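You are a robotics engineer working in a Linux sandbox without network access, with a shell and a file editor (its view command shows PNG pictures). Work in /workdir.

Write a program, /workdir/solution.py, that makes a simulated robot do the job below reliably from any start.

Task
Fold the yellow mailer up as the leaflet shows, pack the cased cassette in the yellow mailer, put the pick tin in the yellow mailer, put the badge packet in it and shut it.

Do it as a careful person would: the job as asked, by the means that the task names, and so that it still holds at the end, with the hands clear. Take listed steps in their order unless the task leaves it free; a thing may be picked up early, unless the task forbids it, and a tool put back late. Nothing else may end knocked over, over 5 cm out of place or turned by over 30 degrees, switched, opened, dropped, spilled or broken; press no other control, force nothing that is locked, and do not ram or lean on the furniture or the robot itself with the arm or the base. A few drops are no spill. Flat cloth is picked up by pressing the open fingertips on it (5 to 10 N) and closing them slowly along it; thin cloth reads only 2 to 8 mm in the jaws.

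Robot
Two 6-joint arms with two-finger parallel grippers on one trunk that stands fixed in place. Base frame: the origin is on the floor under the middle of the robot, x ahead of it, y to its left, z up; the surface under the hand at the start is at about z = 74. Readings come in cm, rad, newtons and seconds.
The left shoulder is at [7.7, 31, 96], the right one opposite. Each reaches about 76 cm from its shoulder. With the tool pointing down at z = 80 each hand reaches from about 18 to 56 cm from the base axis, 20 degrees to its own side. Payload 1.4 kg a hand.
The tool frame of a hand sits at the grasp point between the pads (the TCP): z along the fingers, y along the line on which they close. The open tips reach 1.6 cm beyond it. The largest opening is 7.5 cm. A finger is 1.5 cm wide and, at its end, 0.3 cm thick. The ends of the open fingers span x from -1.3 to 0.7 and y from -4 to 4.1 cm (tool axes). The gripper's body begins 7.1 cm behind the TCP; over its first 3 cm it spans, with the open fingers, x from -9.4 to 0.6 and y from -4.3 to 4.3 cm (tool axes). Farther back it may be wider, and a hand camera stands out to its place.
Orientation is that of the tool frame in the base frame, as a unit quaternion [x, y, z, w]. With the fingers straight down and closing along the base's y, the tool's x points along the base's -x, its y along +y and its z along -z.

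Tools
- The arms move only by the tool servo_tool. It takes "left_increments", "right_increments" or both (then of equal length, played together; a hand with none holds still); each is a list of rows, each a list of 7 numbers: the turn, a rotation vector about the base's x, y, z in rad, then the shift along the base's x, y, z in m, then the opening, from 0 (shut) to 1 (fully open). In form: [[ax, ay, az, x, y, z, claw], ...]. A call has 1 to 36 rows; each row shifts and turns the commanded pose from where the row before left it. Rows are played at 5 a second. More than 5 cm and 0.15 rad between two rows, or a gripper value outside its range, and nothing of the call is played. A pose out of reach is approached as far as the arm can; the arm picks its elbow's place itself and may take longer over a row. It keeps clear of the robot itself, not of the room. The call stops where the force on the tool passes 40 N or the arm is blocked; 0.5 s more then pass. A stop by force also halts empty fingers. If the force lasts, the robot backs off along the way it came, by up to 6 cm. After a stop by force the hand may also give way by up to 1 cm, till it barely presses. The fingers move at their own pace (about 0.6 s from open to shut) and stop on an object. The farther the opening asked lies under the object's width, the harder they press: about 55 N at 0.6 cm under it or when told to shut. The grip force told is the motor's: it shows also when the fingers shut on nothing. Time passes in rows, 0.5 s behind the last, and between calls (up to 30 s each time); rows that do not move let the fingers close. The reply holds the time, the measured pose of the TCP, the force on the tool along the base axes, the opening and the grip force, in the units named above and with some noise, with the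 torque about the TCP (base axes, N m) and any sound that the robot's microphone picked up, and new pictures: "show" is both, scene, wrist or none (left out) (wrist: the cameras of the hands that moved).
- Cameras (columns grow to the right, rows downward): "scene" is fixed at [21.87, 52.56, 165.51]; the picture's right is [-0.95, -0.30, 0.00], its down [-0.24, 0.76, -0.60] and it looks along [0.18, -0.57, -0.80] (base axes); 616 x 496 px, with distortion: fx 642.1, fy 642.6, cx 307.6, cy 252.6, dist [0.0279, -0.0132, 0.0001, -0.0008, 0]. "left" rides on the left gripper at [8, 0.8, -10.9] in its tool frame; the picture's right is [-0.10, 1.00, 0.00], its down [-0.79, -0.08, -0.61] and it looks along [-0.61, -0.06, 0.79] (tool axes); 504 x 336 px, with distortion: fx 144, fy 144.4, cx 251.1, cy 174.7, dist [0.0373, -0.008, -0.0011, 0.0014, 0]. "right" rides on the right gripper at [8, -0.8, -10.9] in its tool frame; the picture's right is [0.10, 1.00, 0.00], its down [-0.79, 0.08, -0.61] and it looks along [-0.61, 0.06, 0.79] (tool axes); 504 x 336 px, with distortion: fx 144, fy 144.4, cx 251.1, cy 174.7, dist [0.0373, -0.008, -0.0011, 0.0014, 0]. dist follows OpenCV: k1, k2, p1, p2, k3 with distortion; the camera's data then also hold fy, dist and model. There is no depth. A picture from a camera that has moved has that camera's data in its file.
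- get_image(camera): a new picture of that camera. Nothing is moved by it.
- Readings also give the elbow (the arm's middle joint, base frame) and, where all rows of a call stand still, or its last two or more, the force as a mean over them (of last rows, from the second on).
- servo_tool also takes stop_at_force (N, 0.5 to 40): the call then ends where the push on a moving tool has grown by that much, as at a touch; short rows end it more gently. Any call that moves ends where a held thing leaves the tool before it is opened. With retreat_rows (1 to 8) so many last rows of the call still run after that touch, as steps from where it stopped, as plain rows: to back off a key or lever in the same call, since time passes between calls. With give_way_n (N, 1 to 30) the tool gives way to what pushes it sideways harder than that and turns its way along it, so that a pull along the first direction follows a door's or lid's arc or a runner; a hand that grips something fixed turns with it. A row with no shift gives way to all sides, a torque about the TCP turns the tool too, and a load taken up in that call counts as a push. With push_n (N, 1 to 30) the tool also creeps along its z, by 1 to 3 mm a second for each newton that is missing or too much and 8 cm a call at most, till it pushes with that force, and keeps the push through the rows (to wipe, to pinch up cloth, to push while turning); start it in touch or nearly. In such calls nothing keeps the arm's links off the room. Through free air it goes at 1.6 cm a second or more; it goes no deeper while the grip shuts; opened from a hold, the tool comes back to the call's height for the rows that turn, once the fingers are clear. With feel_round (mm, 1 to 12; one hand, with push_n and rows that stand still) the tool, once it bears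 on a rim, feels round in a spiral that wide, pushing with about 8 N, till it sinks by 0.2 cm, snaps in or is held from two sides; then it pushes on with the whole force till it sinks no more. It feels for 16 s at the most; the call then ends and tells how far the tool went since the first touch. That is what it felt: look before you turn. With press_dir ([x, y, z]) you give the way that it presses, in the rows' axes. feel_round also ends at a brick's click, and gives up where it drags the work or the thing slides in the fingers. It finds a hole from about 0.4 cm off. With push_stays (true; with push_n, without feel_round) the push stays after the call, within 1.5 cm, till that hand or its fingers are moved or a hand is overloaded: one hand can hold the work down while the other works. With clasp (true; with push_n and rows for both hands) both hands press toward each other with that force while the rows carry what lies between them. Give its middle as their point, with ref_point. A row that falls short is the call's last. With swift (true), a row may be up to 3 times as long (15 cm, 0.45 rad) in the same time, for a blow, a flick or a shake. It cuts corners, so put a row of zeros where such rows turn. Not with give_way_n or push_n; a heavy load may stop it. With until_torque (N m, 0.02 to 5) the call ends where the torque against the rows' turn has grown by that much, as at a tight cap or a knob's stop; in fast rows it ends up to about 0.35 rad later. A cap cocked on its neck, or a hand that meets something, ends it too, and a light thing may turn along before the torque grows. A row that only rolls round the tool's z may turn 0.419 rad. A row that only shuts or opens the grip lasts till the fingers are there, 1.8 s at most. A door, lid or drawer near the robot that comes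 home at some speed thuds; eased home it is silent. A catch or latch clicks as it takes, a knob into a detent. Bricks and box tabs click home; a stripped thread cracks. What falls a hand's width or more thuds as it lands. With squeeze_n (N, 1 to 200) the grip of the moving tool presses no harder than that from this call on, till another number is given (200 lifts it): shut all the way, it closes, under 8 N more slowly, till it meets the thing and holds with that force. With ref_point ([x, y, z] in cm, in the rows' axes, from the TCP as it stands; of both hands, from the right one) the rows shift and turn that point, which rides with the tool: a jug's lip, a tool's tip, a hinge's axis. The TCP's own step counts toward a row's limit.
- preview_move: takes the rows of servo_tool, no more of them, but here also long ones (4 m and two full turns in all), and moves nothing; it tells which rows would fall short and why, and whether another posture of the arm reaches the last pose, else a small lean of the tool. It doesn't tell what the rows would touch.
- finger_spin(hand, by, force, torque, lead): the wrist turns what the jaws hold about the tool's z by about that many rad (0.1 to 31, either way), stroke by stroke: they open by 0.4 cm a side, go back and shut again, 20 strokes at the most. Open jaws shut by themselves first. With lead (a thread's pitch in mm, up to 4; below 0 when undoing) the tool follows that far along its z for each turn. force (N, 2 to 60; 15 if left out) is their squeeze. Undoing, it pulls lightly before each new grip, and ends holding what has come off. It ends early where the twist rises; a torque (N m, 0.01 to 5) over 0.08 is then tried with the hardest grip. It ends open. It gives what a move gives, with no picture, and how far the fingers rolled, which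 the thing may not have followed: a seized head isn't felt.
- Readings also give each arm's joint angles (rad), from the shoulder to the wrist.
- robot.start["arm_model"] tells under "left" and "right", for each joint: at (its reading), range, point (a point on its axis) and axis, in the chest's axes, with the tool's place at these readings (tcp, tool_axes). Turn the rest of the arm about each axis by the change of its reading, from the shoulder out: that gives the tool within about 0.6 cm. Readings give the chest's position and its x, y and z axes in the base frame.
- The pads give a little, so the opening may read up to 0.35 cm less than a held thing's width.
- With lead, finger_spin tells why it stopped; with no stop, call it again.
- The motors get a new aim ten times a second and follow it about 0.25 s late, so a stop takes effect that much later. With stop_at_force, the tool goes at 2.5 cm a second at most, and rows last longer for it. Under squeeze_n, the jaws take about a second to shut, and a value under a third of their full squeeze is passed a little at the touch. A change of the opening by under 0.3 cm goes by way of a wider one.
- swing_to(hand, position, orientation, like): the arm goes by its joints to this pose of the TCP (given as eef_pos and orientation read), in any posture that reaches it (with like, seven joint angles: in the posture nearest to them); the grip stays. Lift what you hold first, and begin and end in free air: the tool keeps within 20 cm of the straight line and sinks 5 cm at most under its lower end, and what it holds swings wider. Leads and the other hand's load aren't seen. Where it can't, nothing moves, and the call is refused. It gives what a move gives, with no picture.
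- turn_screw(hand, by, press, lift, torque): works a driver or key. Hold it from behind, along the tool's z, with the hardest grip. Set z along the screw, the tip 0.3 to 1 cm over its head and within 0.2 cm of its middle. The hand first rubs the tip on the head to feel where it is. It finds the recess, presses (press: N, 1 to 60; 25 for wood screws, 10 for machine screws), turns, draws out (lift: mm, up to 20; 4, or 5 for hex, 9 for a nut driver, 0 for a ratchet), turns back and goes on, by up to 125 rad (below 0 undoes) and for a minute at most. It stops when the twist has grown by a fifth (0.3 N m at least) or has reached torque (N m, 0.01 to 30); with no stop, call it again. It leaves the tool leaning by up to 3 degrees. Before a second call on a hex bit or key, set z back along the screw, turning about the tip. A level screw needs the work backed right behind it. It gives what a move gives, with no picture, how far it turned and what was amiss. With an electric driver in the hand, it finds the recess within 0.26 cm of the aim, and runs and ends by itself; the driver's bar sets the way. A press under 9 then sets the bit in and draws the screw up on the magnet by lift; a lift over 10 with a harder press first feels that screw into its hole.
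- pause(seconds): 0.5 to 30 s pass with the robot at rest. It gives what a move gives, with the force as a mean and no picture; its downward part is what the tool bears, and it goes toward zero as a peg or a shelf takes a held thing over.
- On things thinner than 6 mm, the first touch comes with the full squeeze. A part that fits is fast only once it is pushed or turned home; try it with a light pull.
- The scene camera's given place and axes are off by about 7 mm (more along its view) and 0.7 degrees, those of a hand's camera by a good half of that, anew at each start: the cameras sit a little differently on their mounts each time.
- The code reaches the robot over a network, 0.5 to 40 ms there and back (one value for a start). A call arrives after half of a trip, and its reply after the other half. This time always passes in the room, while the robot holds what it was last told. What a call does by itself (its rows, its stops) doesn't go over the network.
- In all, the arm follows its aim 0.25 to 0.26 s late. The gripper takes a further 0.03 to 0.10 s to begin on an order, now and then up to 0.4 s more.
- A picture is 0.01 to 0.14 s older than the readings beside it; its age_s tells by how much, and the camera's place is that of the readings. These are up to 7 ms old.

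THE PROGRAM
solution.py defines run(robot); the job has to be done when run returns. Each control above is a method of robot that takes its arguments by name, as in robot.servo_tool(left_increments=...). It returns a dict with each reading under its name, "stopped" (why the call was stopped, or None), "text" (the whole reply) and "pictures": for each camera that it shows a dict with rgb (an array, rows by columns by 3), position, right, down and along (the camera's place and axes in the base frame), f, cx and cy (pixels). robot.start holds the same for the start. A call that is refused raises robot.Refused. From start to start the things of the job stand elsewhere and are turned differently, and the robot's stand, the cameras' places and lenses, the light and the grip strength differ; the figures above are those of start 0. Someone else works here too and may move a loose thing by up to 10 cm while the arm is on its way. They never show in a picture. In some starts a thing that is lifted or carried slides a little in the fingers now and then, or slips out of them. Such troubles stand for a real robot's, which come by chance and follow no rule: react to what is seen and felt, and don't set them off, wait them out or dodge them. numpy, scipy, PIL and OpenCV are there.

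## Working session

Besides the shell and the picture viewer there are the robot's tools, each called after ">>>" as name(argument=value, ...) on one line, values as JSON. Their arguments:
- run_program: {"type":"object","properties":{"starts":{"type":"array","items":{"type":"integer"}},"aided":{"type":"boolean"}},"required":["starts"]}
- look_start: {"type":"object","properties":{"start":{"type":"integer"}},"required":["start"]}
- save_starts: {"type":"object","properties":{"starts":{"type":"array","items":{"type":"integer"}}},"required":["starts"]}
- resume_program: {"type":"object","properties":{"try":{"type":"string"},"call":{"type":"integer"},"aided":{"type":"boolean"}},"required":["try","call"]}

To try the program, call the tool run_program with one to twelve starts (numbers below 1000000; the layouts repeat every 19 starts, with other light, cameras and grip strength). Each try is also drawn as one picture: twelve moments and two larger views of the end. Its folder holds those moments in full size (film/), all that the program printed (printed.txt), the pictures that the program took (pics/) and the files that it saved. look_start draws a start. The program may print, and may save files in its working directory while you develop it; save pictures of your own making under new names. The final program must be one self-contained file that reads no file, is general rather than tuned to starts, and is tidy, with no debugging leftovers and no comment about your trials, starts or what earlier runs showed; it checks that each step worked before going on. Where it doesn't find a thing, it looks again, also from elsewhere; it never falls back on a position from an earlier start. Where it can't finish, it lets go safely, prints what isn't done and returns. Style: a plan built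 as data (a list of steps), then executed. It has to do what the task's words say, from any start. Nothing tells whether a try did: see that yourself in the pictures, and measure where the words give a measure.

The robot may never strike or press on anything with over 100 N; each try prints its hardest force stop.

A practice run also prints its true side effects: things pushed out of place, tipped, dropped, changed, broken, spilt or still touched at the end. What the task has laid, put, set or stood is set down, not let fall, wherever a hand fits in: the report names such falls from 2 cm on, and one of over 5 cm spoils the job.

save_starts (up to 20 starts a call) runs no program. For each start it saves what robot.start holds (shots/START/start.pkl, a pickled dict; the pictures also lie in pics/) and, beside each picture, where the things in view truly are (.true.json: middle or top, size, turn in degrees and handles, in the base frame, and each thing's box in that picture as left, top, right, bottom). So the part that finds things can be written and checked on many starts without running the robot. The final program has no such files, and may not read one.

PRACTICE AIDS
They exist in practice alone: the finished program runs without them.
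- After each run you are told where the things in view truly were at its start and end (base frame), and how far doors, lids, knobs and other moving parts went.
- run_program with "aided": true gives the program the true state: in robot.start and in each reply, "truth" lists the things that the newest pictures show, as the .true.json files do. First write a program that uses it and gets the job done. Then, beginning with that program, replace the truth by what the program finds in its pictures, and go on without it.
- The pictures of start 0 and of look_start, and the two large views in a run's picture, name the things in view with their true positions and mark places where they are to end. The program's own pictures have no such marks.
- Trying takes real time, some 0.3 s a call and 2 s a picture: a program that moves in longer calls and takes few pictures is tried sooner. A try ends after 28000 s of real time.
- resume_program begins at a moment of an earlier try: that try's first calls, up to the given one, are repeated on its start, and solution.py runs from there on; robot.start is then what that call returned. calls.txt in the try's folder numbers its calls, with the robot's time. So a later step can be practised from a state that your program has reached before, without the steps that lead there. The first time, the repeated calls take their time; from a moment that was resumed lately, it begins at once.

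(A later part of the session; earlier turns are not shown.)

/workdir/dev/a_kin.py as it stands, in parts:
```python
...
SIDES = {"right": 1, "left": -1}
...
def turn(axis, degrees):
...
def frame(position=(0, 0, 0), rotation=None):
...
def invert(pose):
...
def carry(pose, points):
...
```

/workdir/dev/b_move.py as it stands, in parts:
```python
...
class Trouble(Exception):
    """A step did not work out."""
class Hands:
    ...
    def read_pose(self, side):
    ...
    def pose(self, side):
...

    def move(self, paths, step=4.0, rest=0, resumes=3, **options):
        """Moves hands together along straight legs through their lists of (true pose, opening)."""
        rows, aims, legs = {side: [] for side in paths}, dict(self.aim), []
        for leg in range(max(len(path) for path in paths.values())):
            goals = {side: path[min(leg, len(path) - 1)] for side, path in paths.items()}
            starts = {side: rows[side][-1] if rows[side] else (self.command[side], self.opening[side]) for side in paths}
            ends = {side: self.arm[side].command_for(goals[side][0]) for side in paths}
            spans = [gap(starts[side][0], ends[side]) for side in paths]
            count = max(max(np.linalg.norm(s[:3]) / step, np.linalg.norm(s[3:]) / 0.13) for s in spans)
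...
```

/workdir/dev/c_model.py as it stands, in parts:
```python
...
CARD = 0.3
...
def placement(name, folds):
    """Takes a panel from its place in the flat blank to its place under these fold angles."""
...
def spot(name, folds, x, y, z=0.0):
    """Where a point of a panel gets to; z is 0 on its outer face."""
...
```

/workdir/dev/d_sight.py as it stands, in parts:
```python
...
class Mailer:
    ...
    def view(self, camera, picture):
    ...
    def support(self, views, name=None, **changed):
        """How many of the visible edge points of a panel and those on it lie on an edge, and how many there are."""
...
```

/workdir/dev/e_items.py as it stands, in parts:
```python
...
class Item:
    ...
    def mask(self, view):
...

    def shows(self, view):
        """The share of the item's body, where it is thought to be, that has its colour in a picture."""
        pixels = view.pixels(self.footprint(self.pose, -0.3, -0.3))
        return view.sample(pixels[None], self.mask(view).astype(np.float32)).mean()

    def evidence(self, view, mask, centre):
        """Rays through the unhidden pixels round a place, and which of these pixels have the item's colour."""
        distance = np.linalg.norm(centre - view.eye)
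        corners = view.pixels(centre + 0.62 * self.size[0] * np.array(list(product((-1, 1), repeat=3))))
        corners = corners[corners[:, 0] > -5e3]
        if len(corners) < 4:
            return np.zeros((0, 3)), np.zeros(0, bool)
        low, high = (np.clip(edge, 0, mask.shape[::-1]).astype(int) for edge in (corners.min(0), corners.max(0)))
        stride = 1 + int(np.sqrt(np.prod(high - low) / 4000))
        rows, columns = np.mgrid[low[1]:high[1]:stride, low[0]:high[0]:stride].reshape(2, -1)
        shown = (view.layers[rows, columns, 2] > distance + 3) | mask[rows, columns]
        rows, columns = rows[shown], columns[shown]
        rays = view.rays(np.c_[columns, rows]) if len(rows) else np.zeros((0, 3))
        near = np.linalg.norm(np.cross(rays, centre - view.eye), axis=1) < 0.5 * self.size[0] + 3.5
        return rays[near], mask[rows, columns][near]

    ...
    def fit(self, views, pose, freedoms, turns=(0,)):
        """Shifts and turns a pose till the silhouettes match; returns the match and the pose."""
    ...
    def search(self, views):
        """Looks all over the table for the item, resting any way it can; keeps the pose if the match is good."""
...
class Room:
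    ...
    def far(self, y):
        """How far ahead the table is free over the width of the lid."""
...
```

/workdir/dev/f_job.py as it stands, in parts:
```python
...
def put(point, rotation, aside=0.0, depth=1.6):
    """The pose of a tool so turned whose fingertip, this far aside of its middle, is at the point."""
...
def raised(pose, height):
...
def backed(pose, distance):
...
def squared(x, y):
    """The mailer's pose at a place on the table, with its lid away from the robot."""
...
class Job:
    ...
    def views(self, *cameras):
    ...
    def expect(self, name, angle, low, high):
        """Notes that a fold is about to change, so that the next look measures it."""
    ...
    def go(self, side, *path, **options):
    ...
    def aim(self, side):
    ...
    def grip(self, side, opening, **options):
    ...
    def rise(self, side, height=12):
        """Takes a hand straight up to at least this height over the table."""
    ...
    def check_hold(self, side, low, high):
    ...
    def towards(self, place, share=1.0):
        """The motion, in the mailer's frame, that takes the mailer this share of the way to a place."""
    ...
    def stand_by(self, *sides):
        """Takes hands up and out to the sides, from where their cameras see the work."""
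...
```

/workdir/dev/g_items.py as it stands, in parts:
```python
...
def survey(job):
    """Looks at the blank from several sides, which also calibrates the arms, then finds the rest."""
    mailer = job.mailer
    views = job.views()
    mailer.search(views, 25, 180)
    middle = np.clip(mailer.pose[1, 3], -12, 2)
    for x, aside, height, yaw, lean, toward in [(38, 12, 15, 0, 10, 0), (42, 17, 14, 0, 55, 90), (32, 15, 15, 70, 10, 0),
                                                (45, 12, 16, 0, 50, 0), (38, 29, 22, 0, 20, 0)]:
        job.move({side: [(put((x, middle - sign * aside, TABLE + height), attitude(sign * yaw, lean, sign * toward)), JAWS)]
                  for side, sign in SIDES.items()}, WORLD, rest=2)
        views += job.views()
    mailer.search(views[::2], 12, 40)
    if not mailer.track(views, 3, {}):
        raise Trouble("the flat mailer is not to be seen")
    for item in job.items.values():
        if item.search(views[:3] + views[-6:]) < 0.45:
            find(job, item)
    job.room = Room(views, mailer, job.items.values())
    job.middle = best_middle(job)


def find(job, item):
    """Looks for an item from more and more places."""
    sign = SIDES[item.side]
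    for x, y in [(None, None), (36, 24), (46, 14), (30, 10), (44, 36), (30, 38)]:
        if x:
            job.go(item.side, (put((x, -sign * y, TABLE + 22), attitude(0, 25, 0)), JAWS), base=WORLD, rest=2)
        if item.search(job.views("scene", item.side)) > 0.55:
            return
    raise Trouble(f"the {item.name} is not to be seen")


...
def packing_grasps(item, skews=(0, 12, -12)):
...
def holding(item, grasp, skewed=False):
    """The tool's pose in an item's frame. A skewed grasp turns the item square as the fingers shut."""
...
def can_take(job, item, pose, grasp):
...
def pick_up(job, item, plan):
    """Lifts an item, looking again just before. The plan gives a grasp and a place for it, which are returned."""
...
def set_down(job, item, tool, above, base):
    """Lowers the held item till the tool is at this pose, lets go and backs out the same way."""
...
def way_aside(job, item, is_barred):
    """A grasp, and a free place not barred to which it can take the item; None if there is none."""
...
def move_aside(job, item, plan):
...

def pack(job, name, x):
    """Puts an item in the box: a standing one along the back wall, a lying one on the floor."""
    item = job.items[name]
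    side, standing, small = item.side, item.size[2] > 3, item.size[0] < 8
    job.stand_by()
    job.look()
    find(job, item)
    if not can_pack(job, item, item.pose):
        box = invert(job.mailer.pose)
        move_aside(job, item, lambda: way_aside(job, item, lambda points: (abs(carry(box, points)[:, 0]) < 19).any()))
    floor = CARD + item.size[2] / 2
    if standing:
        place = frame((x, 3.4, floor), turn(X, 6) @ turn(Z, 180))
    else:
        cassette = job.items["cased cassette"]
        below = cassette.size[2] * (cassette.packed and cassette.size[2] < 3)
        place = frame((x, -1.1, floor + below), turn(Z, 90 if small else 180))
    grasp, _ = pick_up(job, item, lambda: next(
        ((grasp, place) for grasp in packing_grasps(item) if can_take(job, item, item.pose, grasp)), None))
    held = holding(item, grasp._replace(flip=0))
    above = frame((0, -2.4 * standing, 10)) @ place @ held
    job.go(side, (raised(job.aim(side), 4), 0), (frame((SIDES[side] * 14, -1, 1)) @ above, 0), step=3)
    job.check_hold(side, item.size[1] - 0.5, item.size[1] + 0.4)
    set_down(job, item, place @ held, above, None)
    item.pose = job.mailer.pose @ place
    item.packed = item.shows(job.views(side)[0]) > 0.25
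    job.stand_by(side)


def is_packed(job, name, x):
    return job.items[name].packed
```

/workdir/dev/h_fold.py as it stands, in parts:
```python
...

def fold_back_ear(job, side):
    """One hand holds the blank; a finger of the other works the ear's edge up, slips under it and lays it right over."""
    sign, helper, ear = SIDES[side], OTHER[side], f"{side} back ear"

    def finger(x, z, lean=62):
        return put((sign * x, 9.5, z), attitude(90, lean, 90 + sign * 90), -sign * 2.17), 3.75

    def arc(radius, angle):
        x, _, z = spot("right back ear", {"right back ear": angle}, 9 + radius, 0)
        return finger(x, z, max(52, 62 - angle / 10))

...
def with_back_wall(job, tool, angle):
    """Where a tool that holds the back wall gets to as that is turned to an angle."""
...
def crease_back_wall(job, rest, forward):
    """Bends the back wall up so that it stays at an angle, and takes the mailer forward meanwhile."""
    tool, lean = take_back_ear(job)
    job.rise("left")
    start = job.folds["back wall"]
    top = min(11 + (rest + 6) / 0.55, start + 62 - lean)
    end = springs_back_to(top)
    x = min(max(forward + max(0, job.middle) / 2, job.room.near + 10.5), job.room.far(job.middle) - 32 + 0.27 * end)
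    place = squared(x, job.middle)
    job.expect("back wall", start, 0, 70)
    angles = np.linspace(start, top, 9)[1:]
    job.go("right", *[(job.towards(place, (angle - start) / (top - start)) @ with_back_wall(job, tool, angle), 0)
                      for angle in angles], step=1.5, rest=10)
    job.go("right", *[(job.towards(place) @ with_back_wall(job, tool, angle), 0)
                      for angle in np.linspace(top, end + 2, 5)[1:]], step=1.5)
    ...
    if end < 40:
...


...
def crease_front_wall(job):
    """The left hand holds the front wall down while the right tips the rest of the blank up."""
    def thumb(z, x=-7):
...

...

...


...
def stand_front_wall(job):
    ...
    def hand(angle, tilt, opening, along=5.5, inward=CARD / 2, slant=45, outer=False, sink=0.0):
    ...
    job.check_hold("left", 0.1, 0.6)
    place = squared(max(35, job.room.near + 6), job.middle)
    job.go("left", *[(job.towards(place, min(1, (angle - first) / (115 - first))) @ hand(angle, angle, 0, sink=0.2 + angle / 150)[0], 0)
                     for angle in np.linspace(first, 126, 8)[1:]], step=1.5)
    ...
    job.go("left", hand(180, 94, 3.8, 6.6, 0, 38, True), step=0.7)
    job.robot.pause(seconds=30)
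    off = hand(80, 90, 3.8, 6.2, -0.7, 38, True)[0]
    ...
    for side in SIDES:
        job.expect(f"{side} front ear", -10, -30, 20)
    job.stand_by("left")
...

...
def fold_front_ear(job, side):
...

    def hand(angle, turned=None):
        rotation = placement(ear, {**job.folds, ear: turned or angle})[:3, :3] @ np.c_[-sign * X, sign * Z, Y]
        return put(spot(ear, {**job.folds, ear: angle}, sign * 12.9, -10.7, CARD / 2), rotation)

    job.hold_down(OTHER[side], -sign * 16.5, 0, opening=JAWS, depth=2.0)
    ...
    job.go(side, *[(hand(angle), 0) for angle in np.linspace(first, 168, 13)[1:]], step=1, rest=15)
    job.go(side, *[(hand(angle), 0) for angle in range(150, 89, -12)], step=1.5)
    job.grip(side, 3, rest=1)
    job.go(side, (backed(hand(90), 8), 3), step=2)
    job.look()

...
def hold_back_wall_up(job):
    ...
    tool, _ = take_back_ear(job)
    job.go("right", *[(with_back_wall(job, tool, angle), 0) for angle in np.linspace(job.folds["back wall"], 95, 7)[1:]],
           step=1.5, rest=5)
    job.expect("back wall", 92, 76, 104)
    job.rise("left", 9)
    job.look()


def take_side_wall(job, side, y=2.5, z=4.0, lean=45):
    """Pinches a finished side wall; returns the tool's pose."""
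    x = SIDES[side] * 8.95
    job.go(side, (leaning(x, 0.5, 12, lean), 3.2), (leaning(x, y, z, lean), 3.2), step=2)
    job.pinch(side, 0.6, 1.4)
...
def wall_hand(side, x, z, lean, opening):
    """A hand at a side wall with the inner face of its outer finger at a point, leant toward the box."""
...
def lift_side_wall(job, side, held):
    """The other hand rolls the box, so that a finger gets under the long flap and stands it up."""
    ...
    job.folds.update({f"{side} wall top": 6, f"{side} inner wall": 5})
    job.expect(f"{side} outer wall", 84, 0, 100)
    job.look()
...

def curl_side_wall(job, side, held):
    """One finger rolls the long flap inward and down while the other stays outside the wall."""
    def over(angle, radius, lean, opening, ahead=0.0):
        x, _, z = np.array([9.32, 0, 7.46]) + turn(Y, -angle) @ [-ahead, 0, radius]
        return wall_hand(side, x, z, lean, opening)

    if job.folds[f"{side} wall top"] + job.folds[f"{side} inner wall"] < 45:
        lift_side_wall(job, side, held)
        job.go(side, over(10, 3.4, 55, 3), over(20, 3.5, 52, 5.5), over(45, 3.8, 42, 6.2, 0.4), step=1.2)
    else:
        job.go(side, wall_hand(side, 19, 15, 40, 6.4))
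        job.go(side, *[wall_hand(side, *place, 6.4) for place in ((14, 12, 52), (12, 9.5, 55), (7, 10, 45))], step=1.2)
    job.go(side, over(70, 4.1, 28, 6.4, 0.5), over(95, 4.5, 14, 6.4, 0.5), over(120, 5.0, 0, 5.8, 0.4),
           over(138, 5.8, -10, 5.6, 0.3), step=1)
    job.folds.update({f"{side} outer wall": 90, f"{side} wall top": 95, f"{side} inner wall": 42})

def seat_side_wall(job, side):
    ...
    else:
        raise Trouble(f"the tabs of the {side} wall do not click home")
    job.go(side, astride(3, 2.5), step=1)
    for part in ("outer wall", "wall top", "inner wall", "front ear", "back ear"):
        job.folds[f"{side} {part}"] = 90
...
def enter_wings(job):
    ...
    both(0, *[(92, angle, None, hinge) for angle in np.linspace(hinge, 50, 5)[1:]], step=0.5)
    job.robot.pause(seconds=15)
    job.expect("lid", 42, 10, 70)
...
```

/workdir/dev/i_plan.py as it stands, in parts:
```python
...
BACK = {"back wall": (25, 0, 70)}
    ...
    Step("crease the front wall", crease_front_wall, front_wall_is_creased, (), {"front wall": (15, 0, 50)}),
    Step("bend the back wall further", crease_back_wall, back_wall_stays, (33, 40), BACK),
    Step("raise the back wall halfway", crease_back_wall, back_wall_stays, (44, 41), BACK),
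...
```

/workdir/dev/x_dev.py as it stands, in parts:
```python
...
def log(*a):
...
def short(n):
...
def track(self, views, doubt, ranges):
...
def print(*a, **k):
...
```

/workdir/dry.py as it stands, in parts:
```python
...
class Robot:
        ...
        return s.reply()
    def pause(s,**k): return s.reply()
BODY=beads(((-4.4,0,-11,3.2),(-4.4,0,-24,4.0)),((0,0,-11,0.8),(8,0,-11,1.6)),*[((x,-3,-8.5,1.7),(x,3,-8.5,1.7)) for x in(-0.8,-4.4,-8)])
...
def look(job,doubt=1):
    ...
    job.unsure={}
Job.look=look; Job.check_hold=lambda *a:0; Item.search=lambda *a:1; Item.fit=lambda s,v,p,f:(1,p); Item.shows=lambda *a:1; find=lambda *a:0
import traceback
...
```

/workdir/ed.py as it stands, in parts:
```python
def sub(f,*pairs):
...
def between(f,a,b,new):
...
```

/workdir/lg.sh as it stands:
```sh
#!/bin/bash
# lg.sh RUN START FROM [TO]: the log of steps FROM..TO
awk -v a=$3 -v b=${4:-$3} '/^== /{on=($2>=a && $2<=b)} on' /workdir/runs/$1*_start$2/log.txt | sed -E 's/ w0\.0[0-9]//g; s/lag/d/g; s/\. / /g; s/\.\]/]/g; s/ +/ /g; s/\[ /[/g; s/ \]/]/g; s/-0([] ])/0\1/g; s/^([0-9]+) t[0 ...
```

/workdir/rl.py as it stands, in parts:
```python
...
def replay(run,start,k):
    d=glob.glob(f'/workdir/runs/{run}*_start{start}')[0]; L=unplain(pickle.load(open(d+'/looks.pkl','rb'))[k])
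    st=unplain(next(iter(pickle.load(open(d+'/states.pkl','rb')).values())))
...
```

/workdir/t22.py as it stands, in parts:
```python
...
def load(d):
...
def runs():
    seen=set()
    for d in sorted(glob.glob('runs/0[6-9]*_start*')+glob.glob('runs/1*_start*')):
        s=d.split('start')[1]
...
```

```bash
cd /workdir && cat > t23.py <<'E'
from rl import *
import re
for d in sorted(glob.glob('runs/0[6-9]*_start*')):
    try: L=pickle.load(open(d+'/looks.pkl','rb')); log=open(d+'/log.txt').read().splitlines()
    except Exception: continue
    for k,l in enumerate(L):
        for side in SIDES:
            if f'{side} outer wall' in l['ranges'] and len(l['ranges'])<=2:
                A={k[14:].replace(' flap',''):t['now'] for k,t in l['truth'].items() if 'now' in t and k.startswith('yellow')}
                i=[n for n,x in enumerate(log) if f'LOOK{k} ' in x][0]
                print(d[5:],side,{short(n):A[n] for n in('back wall','front wall',f'{side} outer wall',f'{side} front ear',f'{side} back ear')}, re.findall(r' bw=\d+\(',log[i]), [x.split('|')[1][:22] for x in log[i+1:i+4] if '|' in x])
E
python3 t23.py;  ./lg.sh 074 41 10 | cut -c1-220; ./lg.sh 074 26 15 16 | cut -c1-200 | grep -vE "^[0-9]+ (1775|1767|257)" | head -50
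```

```text
069_start19 left {'bw': 88.7, 'fw': 83.7, 'low': 83.6, 'lfe': 90.5, 'lbe': 89.0} [] [' low=90 lwt=32 liw=14', ' lwt=90 liw=40', ' lwt=69 liw=106 M[ 36.']
070_start19 left {'bw': 89.0, 'fw': 84.7, 'low': 85.0, 'lfe': 90.7, 'lbe': 89.1} [] [' low=90 lwt=36 liw=14', ' lwt=96 liw=38', ' lwt=70 liw=105 M[ 37.']
070_start19 right {'bw': 86.6, 'fw': 85.6, 'row': 81.0, 'rfe': 91.7, 'rbe': 89.6} [] [' row=90 rwt=31 riw=13', ' rwt=98 riw=43', ' bw=86 riw=37 lwt=84 M']
070_start21 left {'bw': 88.7, 'fw': 83.0, 'low': 84.9, 'lfe': 91.3, 'lbe': 89.1} [] [' low=90 lwt=36 liw=14', ' lwt=89 liw=46', ' lwt=74 liw=106 M[ 38.']
070_start21 right {'bw': 87.9, 'fw': 84.9, 'row': 84.8, 'rfe': 90.7, 'rbe': 89.8} [] [' row=90 rwt=34 riw=14', ' rwt=96 riw=39']
070_start24 left {'bw': 89.0, 'fw': 83.3, 'low': 85.4, 'lfe': 90.2, 'lbe': 89.2} [] [' liw=14 lwt=38 low=90', ' liw=46 lwt=88', ' liw=114 lwt=66 M[ 37.']
070_start24 right {'bw': 86.6, 'fw': 84.2, 'row': 0.5, 'rfe': 91.1, 'rbe': 90.1} [] []
071_start35 left {'bw': 86.0, 'fw': 82.6, 'low': 79.3, 'lfe': 90.1, 'lbe': 88.1} [] [' lwt=33 liw=13 low=90', ' lwt=86 liw=50', ' rbe=92 lwt=69 liw=106']
071_start35 right {'bw': 84.5, 'fw': 84.1, 'row': 84.9, 'rfe': 91.8, 'rbe': 89.8} [] [' row=91 rwt=39 riw=14', ' rwt=92 riw=46']
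072_start29 left {'bw': 89.1, 'fw': 83.0, 'low': 82.4, 'lfe': 91.2, 'lbe': 88.9} [] [' lwt=34 low=90 liw=14', ' lwt=88 liw=48', ' lwt=68 liw=112']
074_start26 left {'bw': 89.1, 'fw': 82.8, 'low': 82.8, 'lfe': 90.4, 'lbe': 89.0} [] [' low=90 lwt=41 liw=14', ' lwt=85 liw=51', ' lwt=68 liw=112']
074_start26 right {'bw': 87.2, 'fw': 84.2, 'row': 85.8, 'rfe': 91.0, 'rbe': 90.3} [] [' row=90 rwt=46 riw=13', ' rwt=92 riw=46', ' bw=85']
074_start32 left {'bw': 89.2, 'fw': 81.6, 'low': 84.2, 'lfe': 90.5, 'lbe': 89.1} [] [' liw=14 lwt=43 low=90 ', ' liw=72 lwt=66', ' liw=119 lwt=61']
074_start32 right {'bw': 87.5, 'fw': 83.4, 'row': 87.4, 'rfe': 90.8, 'rbe': 89.7} [] [' rwt=44 riw=13', ' rwt=88 riw=49']
074_start41 left {'bw': 89.0, 'fw': 81.4, 'low': 81.8, 'lfe': 90.2, 'lbe': 88.8} [] [' liw=14 lwt=36 low=90', ' liw=72 lwt=65', ' liw=118 lwt=61']
== 10 stand the front wall up call 181 t 221
182 1404 R[13.8 0.1 14] d[0.2 0 0] F[-2 6 1] w3.02 L[-11.9 -9.8 12.6] d[0 -0.2 0.4] F[-4 -3 -2] w4.01
183 1405 L[-8.3 -11.7 5.7] d[-0.2 -0.3 0] F[1 0 1] w4.01
 LOOK18 pics..78 ok 0.76/713 0.4s M[41.3 -5.7 74 -90.3] err[0.3 0.3 0.7] 
187 1409 L[-5 -9.8 2.6] d[0.1 -0.2 0.1] F[-2 -1 2] w4.01
188 1411 L[-4.4 -7.4 5.3] d[-0.6 -1.2 -1.1] F[-1 -2 0] w0.29 | fw=53 M[42.2 -6.7 74.6 -90 3]
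189 1415 L[-4 -7.8 4.4] d[-0.6 -1.1 -0.9] F[-1 -7 6] w0.29 | bw=39 fw=123 M[36.3 -7.1 74.3 -90 1]
 LOOK19 pics..81 ok 0.83/553 0.7s M[36.6 -6.9 74.1 -90.2] err[0.3 0.2 -0.2] fw=121(123)
193 1420>931 R[4.5 3.2 2] d[0.1 -0.2 -0.5] F[-1 2 2] w1.50
194 1420>932 R[4.4 3.4 0.3] d[0.2 -0.4 -3.5] F[3 -5 18] w1.49
195 1422 L[-4.9 -0.1 3.1] d[0 2.1 -1.4] F[-5 -7 8] w3.90 g3 | rfe=-6 lfe=-6 bw=31 fw=138
196 1424 L[-4.9 0.1 2.7] d[0 2.3 -2.5] F[-5 -2 14] w3.90 g3 | rfe=-17 lfe=-17 fw=143
197 1425 | rfe=-10 lfe=-10 fw=132 STOP stopped (right hand): the force on the tool passed its limit at 40
198 1427 L[-7.8 -8.3 12.2] d[-0.2 2.2 -2.1] F[2 4 -1] w3.79 | fw=87 M[37.7 -6.9 74.2 -94 0]
199 1431>963 L[-21.2 -4.9 19.8] d[-0.2 2.3 -2.4] F[-3 -4 -3] w3.99
 LOOK20 pics..84 ok 0.87/536 1.1s M[38 -6.5 74.1 -93.7] err[0.3 0.4 0.3] fw=84(87) rfe=-9(-10) lfe=-10(-10)
== 15 set the box in the middle call 436 t 571
437 1593>1482 L[-8.9 2.6 3.9] d[0 -0.1 -0.3] F[0 0 2] w3.22
438 1593>1483 L[-9 2.6 3.8] d[0 -0.1 -0.2] F[0 -1 1] w0.91 g51
439 1600>1594 L[-10.4 7 3.8] d[0.1 0.2 -0.1] F[0 -1 1] w0.91 g51 M[38.3 -3.2 74.2 -90 1]
440 1601>1565 L[-9 2.4 3.7] d[0.1 0.1 -0.2] F[1 0 0] w3.20
441 1601>1566 L[-9.7 0.8 10.6] d[0 -0.3 0] F[1 2 -2] w3.20
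442 1567>963 L[-21 -5.9 17.1] d[0 -0.1 -0.1] F[2 2 -1] w3.97
 LOOK43 pics..164 ok 0.84/887 0.4s M[39.8 -2.7 73.8 -90.4] err[1.5 0.5 -0.4] rwt=90(80) riw=90(99)
== 16 pack the cased cassette call 445 t 582
446 1230>963 R[20.9 -5.8 17.2] d[0.3 0.2 0.1] F[1 -1 -1] w3.98 L[-20.8 -5.8 17.2] d[0 -0.1 -0.1] F[0 0 -1] w3.97
 LOOK44 pics..167 ok 0.83/907 0.4s M[39.8 -2.7 73.8 -90.3] err[1.5 0.5 -0.3] rwt=90(80) riw=90(99)
 SEARCH cased cassette pics..169 0.76 [46 -45.6 77.5 -11.6] size[10.9 1.7 6.9] err[1 0.4 0 0.4]
452 1243>1159 R[30.8 9.1 11.8] d[0.3 -0.2 -0.1] F[0 1 1] w5.01
 FIT cased cassette pics..170 0.85 [46.1 -45.8 77.5 -13.1] size[10.9 1.7 6.9] err[1.1 0.2 0 -1.1]
454 1243>1168 R[42.8 6.4 11] d[0.3 0.2 -0.2] F[-3 -8 -1] w5.01
455 1243>1169 R[42.9 6.5 5] d[0.2 0 -0.2] F[-1 1 1] w5.01
456 1243>1170 R[42.9 6.6 4.8] d[0.2 0 0] F[1 4 1] w1.66 g24
457 1243>1171 R[42.8 6.6 8] d[0.3 0 0.8] F[3 7 -2] w1.66 g24 cassette[45.2 -45.8 80.5 -13 89]
458 1247 R[13.7 -0.2 15] d[0.2 0.1 0.6] F[-1 1 -1] w1.66 g24 cassette[38.5 -16.8 87.7 90 85]
459 1249>1179 R[-0.2 0.8 14.4] d[0.1 0.1 0.3] F[7 -6 -3] w1.66 g25 cassette[39.5 -2.9 87 90 84]
460 1249>1181 R[-0.5 3.1 5.2] d[0.4 0.2 -0.5] F[-1 -1 4] w1.66 g25 cassette[41.5 -2.6 77.8 90 84]
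461 1249>1183 R[-0.5 3 5.2] d[0.5 0.3 -0.5] F[2 -1 1] w2.66
462 1249>1184 R[0.1 1 14.2] d[-0.2 -0.1 0.5] F[2 -1 -2] w2.66 cassette[42 -2.6 77.7 90 90]
464 1252>963 R[21.4 -5.4 17.2] d[-0.1 -0.2 0.2] F[-1 1 0] w3.94
# Not yet done: pack the cased cassette.
465 1230>963 R[21.4 -5.4 17.2] d[-0.1 -0.2 0.2] F[0 2 0] w3.94 L[-20.8 -5.7 17.2] d[0.1 -0.2 -0.1] F[1 1 1] w3.97
 LOOK45 pics..174 ok 0.77/911 0.3s M[39.9 -2.7 73.8 -90.7] err[1.5 0.5 -0.7] rwt=90(80) riw=90(99)
 SEARCH cased cassette pics..176 0.66 [44.4 -0.3 77.5 84.2] size[10.9 1.7 6.9] err[2.4 2.3 -0.2 -5.8]
471 1243>1159 R[-3.7 -7 11.5] d[0 -0.3 0.1] F[2 -2 -1] w5.00
 FIT cased cassette pics..177 0.47 [43.8 -1.5 77.5 83.5] size[10.9 1.7 6.9] err[1.8 1.1 -0.2 -6.5]
 SEARCH cased cassette pics..179 0.58 [24.2 33.1 77.5 75.2] size[10.9 1.7 6.9] err[-17.8 35.7 -0.2 -14.8]
# Trouble (pack the cased cassette): there is no way to move the cased cassette.
 LOOK46 pics..182 ok 0.76/901 0.4s M[39.8 -2.7 73.8 -90.7] err[1.4 0.5 -0.7] rwt=90(80) riw=90(99)
# Not yet done: pack the cased cassette.
483 1230>963 R[21.3 -5.4 17.2] d[-0.1 0 0.2] F[0 0 0] w4.02 L[-20.8 -6 17] d[0.1 0 0.1] F[0 1 0] w4.08
 LOOK47 pics..185 ok 0.76/900 0.3s M[39.8 -2.7 73.8 -90.7] err[1.4 0.5 -0.7] rwt=90(80) riw=90(99)
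 SEARCH cased cassette pics..187 0.66 [44 -0.7 77.5 82.8] size[10.9 1.7 6.9] err[2 1.9 -0.2 -7.2]
489 1243>1159 R[-3.7 -7.7 11.4] d[0.1 0 0.2] F[2 -1 0] w5.02
 FIT cased cassette pics..188 0.52 [43.5 -1.5 77.5 88.5] size[10.9 1.7 6.9] err[1.5 1.1 -0.2 -1.5]
491 1243>1168 R[-1.5 3.7 10.5] d[0.1 0 0.1] F[4 -5 -1] w5.02
492 1243>1169 R[-1.5 3.8 4.9] d[0.2 -0.1 -0.3] F[4 -5 1] w5.02 M[38.4 -3.2 75.1 -90 9] cassette[42.6 -2.7 78.1 90 99]
493 1243>1170 R[-1.5 3.6 4.5] d[0.2 0 0.1] F[-1 1 0] w1.68 g25 cassette[42 -2.7 78.3 90 91]
494 1243>1171 R[-1.3 3.4 8] d[0 0.3 0.6] F[1 -2 -4] w1.68 g25 M[38.4 -3.2 74.7 -91 5] cassette[41.8 -2.9 81.7 90 91]
495 1247 R[13.8 -0.2 15.4] d[0.2 0.1 0.3] F[-2 4 1] w1.68 g25 M[38.4 -3.2 74.1 -91 0] cassette[38.2 -17.8 89.2 90 85]
496 1249>1179 R[-0.1 1 14.6] d[0.1 -0.1 0.1] F[5 -5 -1] w1.68 g25 cassette[39.5 -4.1 88.4 91 85]
497 1249>1181 R[-0.2 3.1 4.9] d[0.1 0.2 -0.2] F[-1 0 0] w1.68 g25 cassette[41.5 -4 78.7 91 85]
498 1249>1183 R[-0.2 3.1 4.9] d[0.1 0.1 -0.2] F[1 0 0] w2.65 cassette[41.8 -4 77.9 91 90]
499 1249>1184 R[-0.1 0.8 14.3] d[0.1 0.1 0.4] F[-1 1 -1] w2.65
501 1252>963 R[20.9 -5.2 17.3] d[0.4 -0.2 0.1] F[-2 3 2] w3.96
# Not yet done: pack the cased cassette.
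```

```bash
cd /workdir && cat > t24.py <<'E'
from rl import *
import re
for d in sorted(glob.glob('runs/0[6-9]*_start*')):
    try: L=pickle.load(open(d+'/looks.pkl','rb')); log=open(d+'/log.txt').read().splitlines()
    except Exception: continue
    out=[];on=False;t=0;t0=None
    for x in log:
        if x.startswith('=='):
            if 'stand the front wall' in x: on=True
            if 'right wall' in x: on=False
            if on: out.append('|')
        m=re.match(r'\d+ t(\d+)',x)
        if m: t=int(m[1])
        if on and m and (f:=re.search(r' fw=(\d+)',x)) and int(f[1])>130: out.append(f'[{f[1]}]'); t0=t
        if on and t0 and (m:=re.match(r'\s+LOOK(\d+)',x)):
            out.append(f"{t-t0}s:{L[int(m[1])]['truth'].get('yellow mailer front wall',{}).get('now')}")
    if len(out)>2: print(d[5:],' '.join(out[:22]))
E
python3 t24.py; grep -n "front wall" dev/x1[2-7].py | head -20
```

```text
069_start19 | [138] [143] 38s:86.8 | 46s:86.8 65s:84.0 | 72s:84.0 91s:83.7 | 97s:83.7 106s:83.7 115s:83.7 129s:84.7 135s:84.7 141s:84.7 148s:84.7 154s:84.7
070_start19 | [138] [144] 38s:87.3 | 47s:87.3 66s:85.3 | 75s:85.2 93s:84.7 | 101s:84.7 110s:84.7 118s:84.7 139s:85.6
070_start21 | [138] [143] [146] 8s:87.2 | 16s:87.2 36s:85.8 | 44s:85.8 64s:83.0 | 71s:83.0 80s:83.0 89s:83.0 110s:84.9
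070_start24 | [139] [144] [147] 8s:88.0 | 17s:88.0 37s:86.3 | 45s:86.3 65s:83.3 | 72s:83.3 81s:83.3 90s:83.3 108s:84.2
071_start35 | [138] [143] 38s:86.4 | 48s:86.4 67s:83.3 | 75s:83.3 94s:81.4 | 102s:81.4 111s:82.6 119s:82.6 144s:84.1
072_start29 | [138] [144] [148] 8s:88.0 | 17s:88.0 35s:86.1 | 43s:86.1 62s:83.0 | 70s:83.0 78s:83.0 87s:83.0 112s:84.5
074_start26 | [138] [144] [147] 6s:88.0 | 15s:87.9 34s:86.1 | 42s:86.1 60s:82.8 | 67s:82.8 76s:82.8 84s:82.8 116s:84.2
074_start32 | [138] [143] 37s:86.3 | 46s:86.3 66s:82.1 | 74s:82.1 93s:81.7 | 100s:81.6 109s:81.6 118s:81.6 157s:83.4
074_start41 | [138] [143] [132] 7s:86.9 | 15s:86.9 29s:86.9 37s:86.9 55s:84.0 | 63s:84.0 83s:81.4 | 90s:81.4 98s:81.4 107s:81.4 155s:82.6 160s:82.6 173s:82.6 177s:82.6 191s:82.6
dev/x13.py:41:    a0=L.A['front wall']; assert a0>10
dev/x13.py:43:        z=heading(90-beta); return placement('front wall',{'front wall':a})[:3,:3]@np.c_[np.cross(Z,z),Z,z]
dev/x13.py:45:        R=att(ah,beta); tip=np.array([0.05,side*w/2,1.6]); p=spot('front wall',{'front wall':a},-5.2,-5.9-u,off)-back*R[:,2]-deep*Z
dev/x13.py:60:    go=L.go; S=L.say; P=L.P; sg=SIDES[h]; fw=L.A['front wall']; assert fw>60; n=h+' front ear'; o='left' if sg>0 else 'right'
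dev/x13.py:64:        F={'front wall':fw,n:a}; p=spot(n,F,sg*12.9,-10.7,0.15); Q=placement(n,{**F,n:ah or a})[:3,:3]@R
dev/x14.py:41:    a0=L.A['front wall']; assert a0>10
dev/x14.py:43:        z=heading(90-beta); return placement('front wall',{'front wall':a})[:3,:3]@np.c_[np.cross(Z,z),Z,z]
dev/x14.py:45:        R=att(ah,beta); tip=np.array([0.05,side*w/2,1.6]); p=spot('front wall',{'front wall':a},-5.2,-5.9-u,off)-back*R[:,2]-deep*Z
dev/x14.py:54:        r=L.robot.pause(seconds=20); print(angles(r)['front wall'])
dev/x14.py:57:    go=L.go; S=L.say; P=L.P; sg=SIDES[h]; fw=L.A['front wall']; assert fw>60; n=h+' front ear'; o='left' if sg>0 else 'right'
dev/x14.py:61:        F={'front wall':fw,n:a}; p=spot(n,F,sg*12.9,-10.7,0.15); Q=placement(n,{**F,n:ah or a})[:3,:3]@R
dev/x15.py:39:    a0=L.A['front wall']; assert a0>10
dev/x15.py:41:        z=heading(90-beta); return placement('front wall',{'front wall':a})[:3,:3]@np.c_[np.cross(Z,z),Z,z]
dev/x15.py:43:        R=att(ah,beta); tip=np.array([0.05,side*w/2,1.6]); p=spot('front wall',{'front wall':a},-5,-5.9-u,off)-back*R[:,2]-deep*Z
dev/x15.py:58:    go=L.go; S=L.say; P=L.P; sg=SIDES[h]; fw=L.A['front wall']; assert fw>60; n=h+' front ear'; o='left' if sg>0 else 'right'
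dev/x15.py:62:        F={'front wall':fw,n:a}; p=spot(n,F,sg*12.9,-10.7,0.15); Q=placement(n,{**F,n:ah or a})[:3,:3]@R
dev/x16.py:39:    a0=L.A['front wall']; assert a0>10
dev/x16.py:41:        z=heading(90-beta); return placement('front wall',{'front wall':a})[:3,:3]@np.c_[np.cross(Z,z),Z,z]
dev/x16.py:43:        R=att(ah,beta); tip=np.array([0.05,side*w/2,1.6]); p=spot('front wall',{'front wall':a},-5,-5.9-u,off)-back*R[:,2]-deep*Z
dev/x16.py:58:    go=L.go; S=L.say; P=L.P; sg=SIDES[h]; fw=L.A['front wall']; assert fw>60; n=h+' front ear'; o='left' if sg>0 else 'right'
```

```bash
cd /workdir && sed -n 195,198p runs/074_start41/calls.txt; grep -n "^19[5-8] " runs/074_start41/log.txt | cut -c1-330; ./lg.sh 074 32 11 12 | cut -c1-170
```

```text
195 240.6 s servo_tool
196 241.7 s servo_tool
197 259.1 s pause
198 262.3 s servo_tool
152:195 t241 stand_front_:1422 L[-4.9 -0.1 3.1] lag[0. 2.1 -1.4] F[-5 -7 8] w3.90 g3 | rfe=-6 lfe=-6 bw=31 fw=138
153:196 t242 stand_front_:1424 L[-4.9 0.1 2.7] lag[-0. 2.3 -2.5] F[-5 -2 14] w3.90 g3 | rfe=-17 lfe=-17 fw=143
154:197 t259 stand_front_:1425 | rfe=-10 lfe=-10 fw=132 STOP stopped (right hand): the force on the tool passed its limit at 40
155:198 t262 stand_front_:1427 L[-7.8 -8.3 12.2] lag[-0.2 2.2 -2.1] F[2 4 -1] w3.79 | fw=87 M[ 37.7  -6.9  74.2 -94.    0. ]
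== 11 fold the right front ear in call 189 t 259
190 1447>931 L[-16.4 0.2 1.4] d[-0.1 -0.1 0.1] F[0 0 3] w7.49
191 1447>932 L[-16.4 0.3 -0.1] d[-0.1 -0.2 -1.6] F[-3 -6 10] w7.49
192 1448>899 R[5.2 3 10.2] d[-0.2 0 0.2] F[-1 1 -1] w1.53
193 1450 R[12.9 -8.2 11.6] d[0 -0.1 0.1] F[0 0 -1] w4.03
 LOOK21 pics..84 ok 0.73/488 0.5s M[37 -0.5 74 -90.8] err[0.1 -0.2 -0.8] 
197 1454 R[12.9 -6.9 5] d[0 -0.2 -0.1] F[0 -1 2] w4.03
198 1455 R[12.4 -4.7 5.4] d[0.1 0 -0.2] F[1 -2 0] w0.22 | rfe=28 fw=82
199 1457 R[5.2 -5.5 5.1] d[0 -0.2 -0.1] F[-2 1 0] w0.21 | rfe=165
200 1457 R[5.2 -5.5 5.1] d[0 -0.3 -0.1] F[-3 1 0] w0.21
201 1458 R[8.9 -2.4 5.6] d[0.1 -0.3 -0.1] F[-2 3 1] w0.21 | rfe=91
202 1459 R[8.9 -2.4 5.5] d[0.1 -0.3 -0.1] F[0 0 0] w2.99
203 1460 R[9.2 -3.7 13.1] d[-0.2 -0.2 0.3] F[3 -2 -2] w2.99
 LOOK22 pics..87 ok 0.74/465 0.9s M[37.2 -0.5 73.9 -90.2] err[0.2 -0.1 -0.2] rfe=94(91)
== 12 fold the left front ear in call 206 t 288
207 1447>931 R[16.5 0.6 1.6] d[0 -0.5 -0.1] F[1 -1 2] w7.51
208 1447>932 R[16.5 0.5 0.1] d[0 -0.4 -1.8] F[0 -3 12] w7.50
209 1448>899 L[-16.6 -0.1 10] d[-0.2 0.1 0.4] F[-3 -5 -2] w7.49
210 1450 L[-12.7 -8.5 11.6] d[-0.1 0 0.1] F[1 4 0] w4.02
 LOOK23 pics..90 ok 0.76/494 0.5s M[37.1 -0.6 73.9 -90] err[0.1 -0.2 0] 
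214 1454 L[-12.5 -7.2 5] d[-0.3 -0.1 -0.2] F[1 -1 1] w4.02
215 1455 L[-12.2 -5 5.2] d[-0.3 0.2 0] F[-1 -2 0] w0.23 | lfe=27
216 1457 L[-5.4 -5.7 5.2] d[0.3 -0.1 -0.2] F[0 1 2] w0.27 | lfe=163
217 1457 L[-5.4 -5.7 5.2] d[0.3 -0.1 -0.2] F[-1 1 2] w0.27
218 1458 L[-9 -3 5.6] d[0 0.2 -0.1] F[3 4 0] w0.26 | lfe=90
219 1459 L[-9 -3.1 5.6] d[0 0.3 -0.1] F[0 0 0] w2.93
220 1460 L[-9 -3.8 13] d[0 -0.2 0.4] F[-1 0 -2] w2.93
 LOOK24 pics..93 ok 0.77/516 1.0s M[37.2 -0.5 73.8 -90.1] err[0.2 -0.1 -0.1] lfe=94(90)
```

```bash
cd /workdir && python3 - <<'E'
from ed import *
sub('g_items.py',
('''    if not mailer.track(views, 3, {}):
        raise Trouble("the flat mailer is not to be seen")
''','''    mailer.errors = mailer.fit(views, np.geomspace(6, 0.5, 14), (3, 3, 0.1, 1, 1, 10))[0]
    if not mailer.track(views, 1, {}) or min(np.divide(*mailer.support(views[camera::3])) for camera in range(3)) < 0.6:
        raise Trouble("the cameras do not agree on the flat mailer")
'''),
('item.search(views[:3] + views[-6:]) < 0.45','item.search(views[:3] + views[-6:]) < 0.62'),
('item.search(job.views("scene", item.side)) > 0.55','item.search(job.views("scene", item.side)) > 0.62'),
)
between('g_items.py','def pack(job, name, x):',None,'''def pack(job, name, x):
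    """Puts an item in the box: a standing one along the back wall, a lying one on the floor or on the cassette."""
    def plan():
        return next(((grasp, None) for grasp in packing_grasps(item) if can_take(job, item, item.pose, grasp)), None)

    def near_box(points):
        return (abs(carry(invert(job.mailer.pose), points)[:, 0]) < 19).any()

    item, cassette = job.items[name], job.items["cased cassette"]
    side = item.side
    find(job, item)
    if plan() is None:
        move_aside(job, item, lambda: way_aside(job, item, near_box))
    grasp, _ = pick_up(job, item, plan)
    standing = item.size[2] > 3
    height = CARD + item.size[2] / 2
    if standing:
        place = frame((x, 3.4, height), turn(X, 6) @ turn(Z, 180))
    elif item is cassette:
        place = frame((x, 0, height), turn(Z, 180))
    else:
        place = frame((x, -1.1, height + cassette.size[2] * (cassette.size[2] < 3)), turn(Z, 90))
    tool = place @ holding(item, grasp._replace(flip=0))
    above = frame((0, -2.4 * standing, 10)) @ tool
    job.go(side, (raised(job.aim(side), 4), 0), (frame((SIDES[side] * 14, -1, 1)) @ above, 0), step=3)
    job.check_hold(side, item.size[1] - 0.5, item.size[1] + 0.4)
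    set_down(job, item, tool, above, None)
    job.stand_by(side)


def is_packed(job, name, x):
    item = job.items[name]
    item.packed = max(item.area_in_box(view, job.mailer.pose) for view in job.look()) > 6
    return item.packed
''')
between('e_items.py','    def shows(self, view):','    def evidence(','''    def area_in_box(self, view, box):
        """How many square cm of the item's colour a picture shows through the opening of the box at this pose."""
        rows, columns = np.nonzero(self.mask(view))
        if not len(rows):
            return 0.0
        eye, rays = carry(invert(box), view.eye), view.rays(np.c_[columns, rows])
        local = rays @ box[:3, :3]
        distance = (7.4 - eye[2]) / np.minimum(local[:, 2], -1e-3)
        inside = (abs(eye + distance[:, None] * local)[:, :2] < (8.4, 5.8)).all(1)
        return np.sum((((distance + 5) / view.lens[0, 0]) ** 2 * (rays @ view.pose[:3, 2]) ** 3)[inside])

''')
sub('b_move.py',('''    def move(self, paths, step''','''    def wait(self, seconds):
        """Lets time pass. A stop takes the pressure off both hands, so they then press again."""
        self.reading = self.robot.pause(seconds=seconds)
        if self.reading["stopped"]:
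            self.command = {side: self.read_pose(side) for side in SIDES}
            self.move({side: [(self.aim[side], self.opening[side])] for side in SIDES}, step=0.7)

    def move(self, paths, step'''))
sub('h_fold.py',
('job.robot.pause(seconds=30)','job.hands.wait(15)'),
('job.robot.pause(seconds=15)','job.hands.wait(15)'),
('''    """Bends the back wall up so that it stays at an angle, and takes the mailer forward meanwhile."""''',
 '''    """Bends the back wall up so that it stays at an angle; takes the mailer forward unless that needs another go."""'''),
('''    x = min(max(forward + max(0, job.middle) / 2, job.room.near + 10.5), job.room.far(job.middle) - 32 + 0.27 * end)
    place = squared(x, job.middle)
''','''    place = near_place(job)
    if forward and end > rest + 1:
        x = max(forward + max(0, job.middle) / 2, job.room.near + 10.5)
        place = squared(min(x, job.room.far(job.middle) - 32 + 0.27 * end), job.middle)
'''),
('''    place = squared(max(35, job.room.near + 6), job.middle)
''','''    place = near_place(job)
'''),
('''def fold_back_ear(job, side):''','''def near_place(job):
    return squared(max(35, job.room.near + 6), job.middle)


def fold_back_ear(job, side):'''),
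('''    def hand(angle, turned=None):
        rotation = placement(ear, {**job.folds, ear: turned or angle})[:3, :3] @ np.c_[-sign * X, sign * Z, Y]
        return put(spot(ear, {**job.folds, ear: angle}, sign * 12.9, -10.7, CARD / 2), rotation)
''','''    def hand(angle, turned=None, wall=None):
        folds = {**job.folds, "front wall": wall or job.folds["front wall"]}
        rotation = placement(ear, {**folds, ear: turned or angle})[:3, :3] @ np.c_[-sign * X, sign * Z, Y]
        return put(spot(ear, {**folds, ear: angle}, sign * 12.9, -10.7, CARD / 2), rotation)
'''),
('''    job.go(side, *[(hand(angle), 0) for angle in range(150, 89, -12)], step=1.5)
    job.grip(side, 3, rest=1)
    job.go(side, (backed(hand(90), 8), 3), step=2)
''','''    # An ear on a wall that leans outward would prop the side wall's top up, so the wall is left leaning inward.
    job.go(side, *[(hand(angle), 0) for angle in range(150, 89, -12)], (hand(90, wall=97), 0), step=1, rest=2)
    job.grip(side, 3, rest=1)
    job.go(side, (raised(job.aim(side), 8), 3), step=2)
    job.folds["front wall"] = 86
'''),
('''    job.go("right", *[(with_back_wall(job, tool, angle), 0) for angle in np.linspace(job.folds["back wall"], 95, 7)[1:]],
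           step=1.5, rest=5)
    job.expect("back wall", 92, 76, 104)
    job.rise("left", 9)
    job.look()
''','''    job.rise("left", 9)
    start, place = job.folds["back wall"], near_place(job)
    job.go("right", *[(job.towards(place, share) @ with_back_wall(job, tool, start + share * (95 - start)), 0)
                      for share in np.linspace(0, 1, 7)[1:]], step=1.5, rest=5)
    job.mailer.pose = place
    job.expect("back wall", 92, 76, 104)
    job.look(1.5)
'''),
('''def curl_side_wall(job, side, held):
    """One finger rolls the long flap inward and down while the other stays outside the wall."""
    def over(angle, radius, lean, opening, ahead=0.0):
        x, _, z = np.array([9.32, 0, 7.46]) + turn(Y, -angle) @ [-ahead, 0, radius]
        return wall_hand(side, x, z, lean, opening)

    if job.folds[f"{side} wall top"] + job.folds[f"{side} inner wall"] < 45:
        lift_side_wall(job, side, held)
        job.go(side, over(10, 3.4, 55, 3), over(20, 3.5, 52, 5.5), over(45, 3.8, 42, 6.2, 0.4), step=1.2)
    else:
        job.go(side, wall_hand(side, 19, 15, 40, 6.4))
        job.go(side, *[wall_hand(side, *place, 6.4) for place in ((14, 12, 52), (12, 9.5, 55), (7, 10, 45))], step=1.2)
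    job.go(side, over(70, 4.1, 28, 6.4, 0.5), over(95, 4.5, 14, 6.4, 0.5), over(120, 5.0, 0, 5.8, 0.4),
           over(138, 5.8, -10, 5.6, 0.3), step=1)
''','''def over_wall(side, angle, radius, lean, opening, ahead=0.0):
    """A hand with a finger on the long flap as that is folded over the top of a side wall by an angle."""
    x, _, z = np.array([9.32, 0, 7.46]) + turn(Y, -angle) @ [-ahead, 0, radius]
    return wall_hand(side, x, z, lean, opening)


def catching_path(side):
    """The way of a hand onto a side wall that has been rolled before and has sprung half open."""
    return [wall_hand(side, *place, 6.4) for place in ((19, 15, 40), (14, 12, 52), (12, 9.5, 55), (7, 10, 45))]


def curling_path(side):
    return [over_wall(side, *values) for values in
            ((70, 4.1, 28, 6.4, 0.5), (95, 4.5, 14, 6.4, 0.5), (120, 5.0, 0, 5.8, 0.4), (138, 5.8, -10, 5.6, 0.3))]


def curl_side_wall(job, side, held):
    """One finger rolls the long flap inward and down while the other stays outside the wall."""
    if job.folds[f"{side} wall top"] + job.folds[f"{side} inner wall"] < 45:
        lift_side_wall(job, side, held)
        path = [over_wall(side, *values) for values in ((10, 3.4, 55, 3), (20, 3.5, 52, 5.5), (45, 3.8, 42, 6.2, 0.4))]
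    else:
        first, *path = catching_path(side)
        job.go(side, first)
    job.go(side, *path, step=1.2)
    job.go(side, *curling_path(side), step=1)
'''),
('''    else:
        raise Trouble(f"the tabs of the {side} wall do not click home")
''','''    else:
        job.go(side, *[*catching_path(side), *curling_path(side)][::-1], step=1.2)
        raise Trouble(f"the tabs of the {side} wall do not click home")
'''),
)
sub('i_plan.py',('(33, 40), BACK','(33, None), BACK'))
E
sed -i 's/Item.shows=lambda \*a:1; //' dry.py; sed -i "s/def pause(s,\*\*k): return s.reply()/def pause(s,**k): return s.reply()/" dry.py
(python3 dry.py 0 1 2 3 4 5 6 7 8 9 & python3 dry.py 10 11 12 13 14 15 16 17 18; wait) | sort -n | sed -E 's/\[[a-z]+ \[[^]]*\]->\[[^]]*\] lean [0-9]+\]/m/g'| cut -c1-260
```

```text
0 x 19.5 1582 mid -6 1s m m m 
1 x 31.5 1540 mid 2 2s m m 
2 x 29.0 1638 mid -6 2s m m m m 
3 x 17.5 1573 mid -6 1s m m 
4 x 18.0 1619 mid -6 2s m m m m 
5 x 21.0 1524 mid -6 1s m m 
6 x 17.5 1600 mid -4 2s m m m 
7 x 25.5 1579 mid -6 2s m m 
8 x 31.0 591 mid 4 2s m m m FAIL 10 the left hand cannot reach [25. 14. 81.] [('stand_front_wall', 155), ('go', 68)] 
9 x 25.5 1526 mid -8 3s m m 
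10 x 17.0 1577 mid 2 5s m m m 
11 x 21.5 1624 mid -4 5s m m m m 
12 x 21.0 1554 mid -2 1s m m 
13 x 18.0 1568 mid 0 1s m m 
14 x 29.5 1553 mid 0 1s m m 
15 x 20.0 1558 mid 2 8s m m 
16 x 31.0 1477 mid -6 6s m 
17 x 18.5 1562 mid 0 2s m m 
18 x 16.0 1551 mid -4 1s m m 
```

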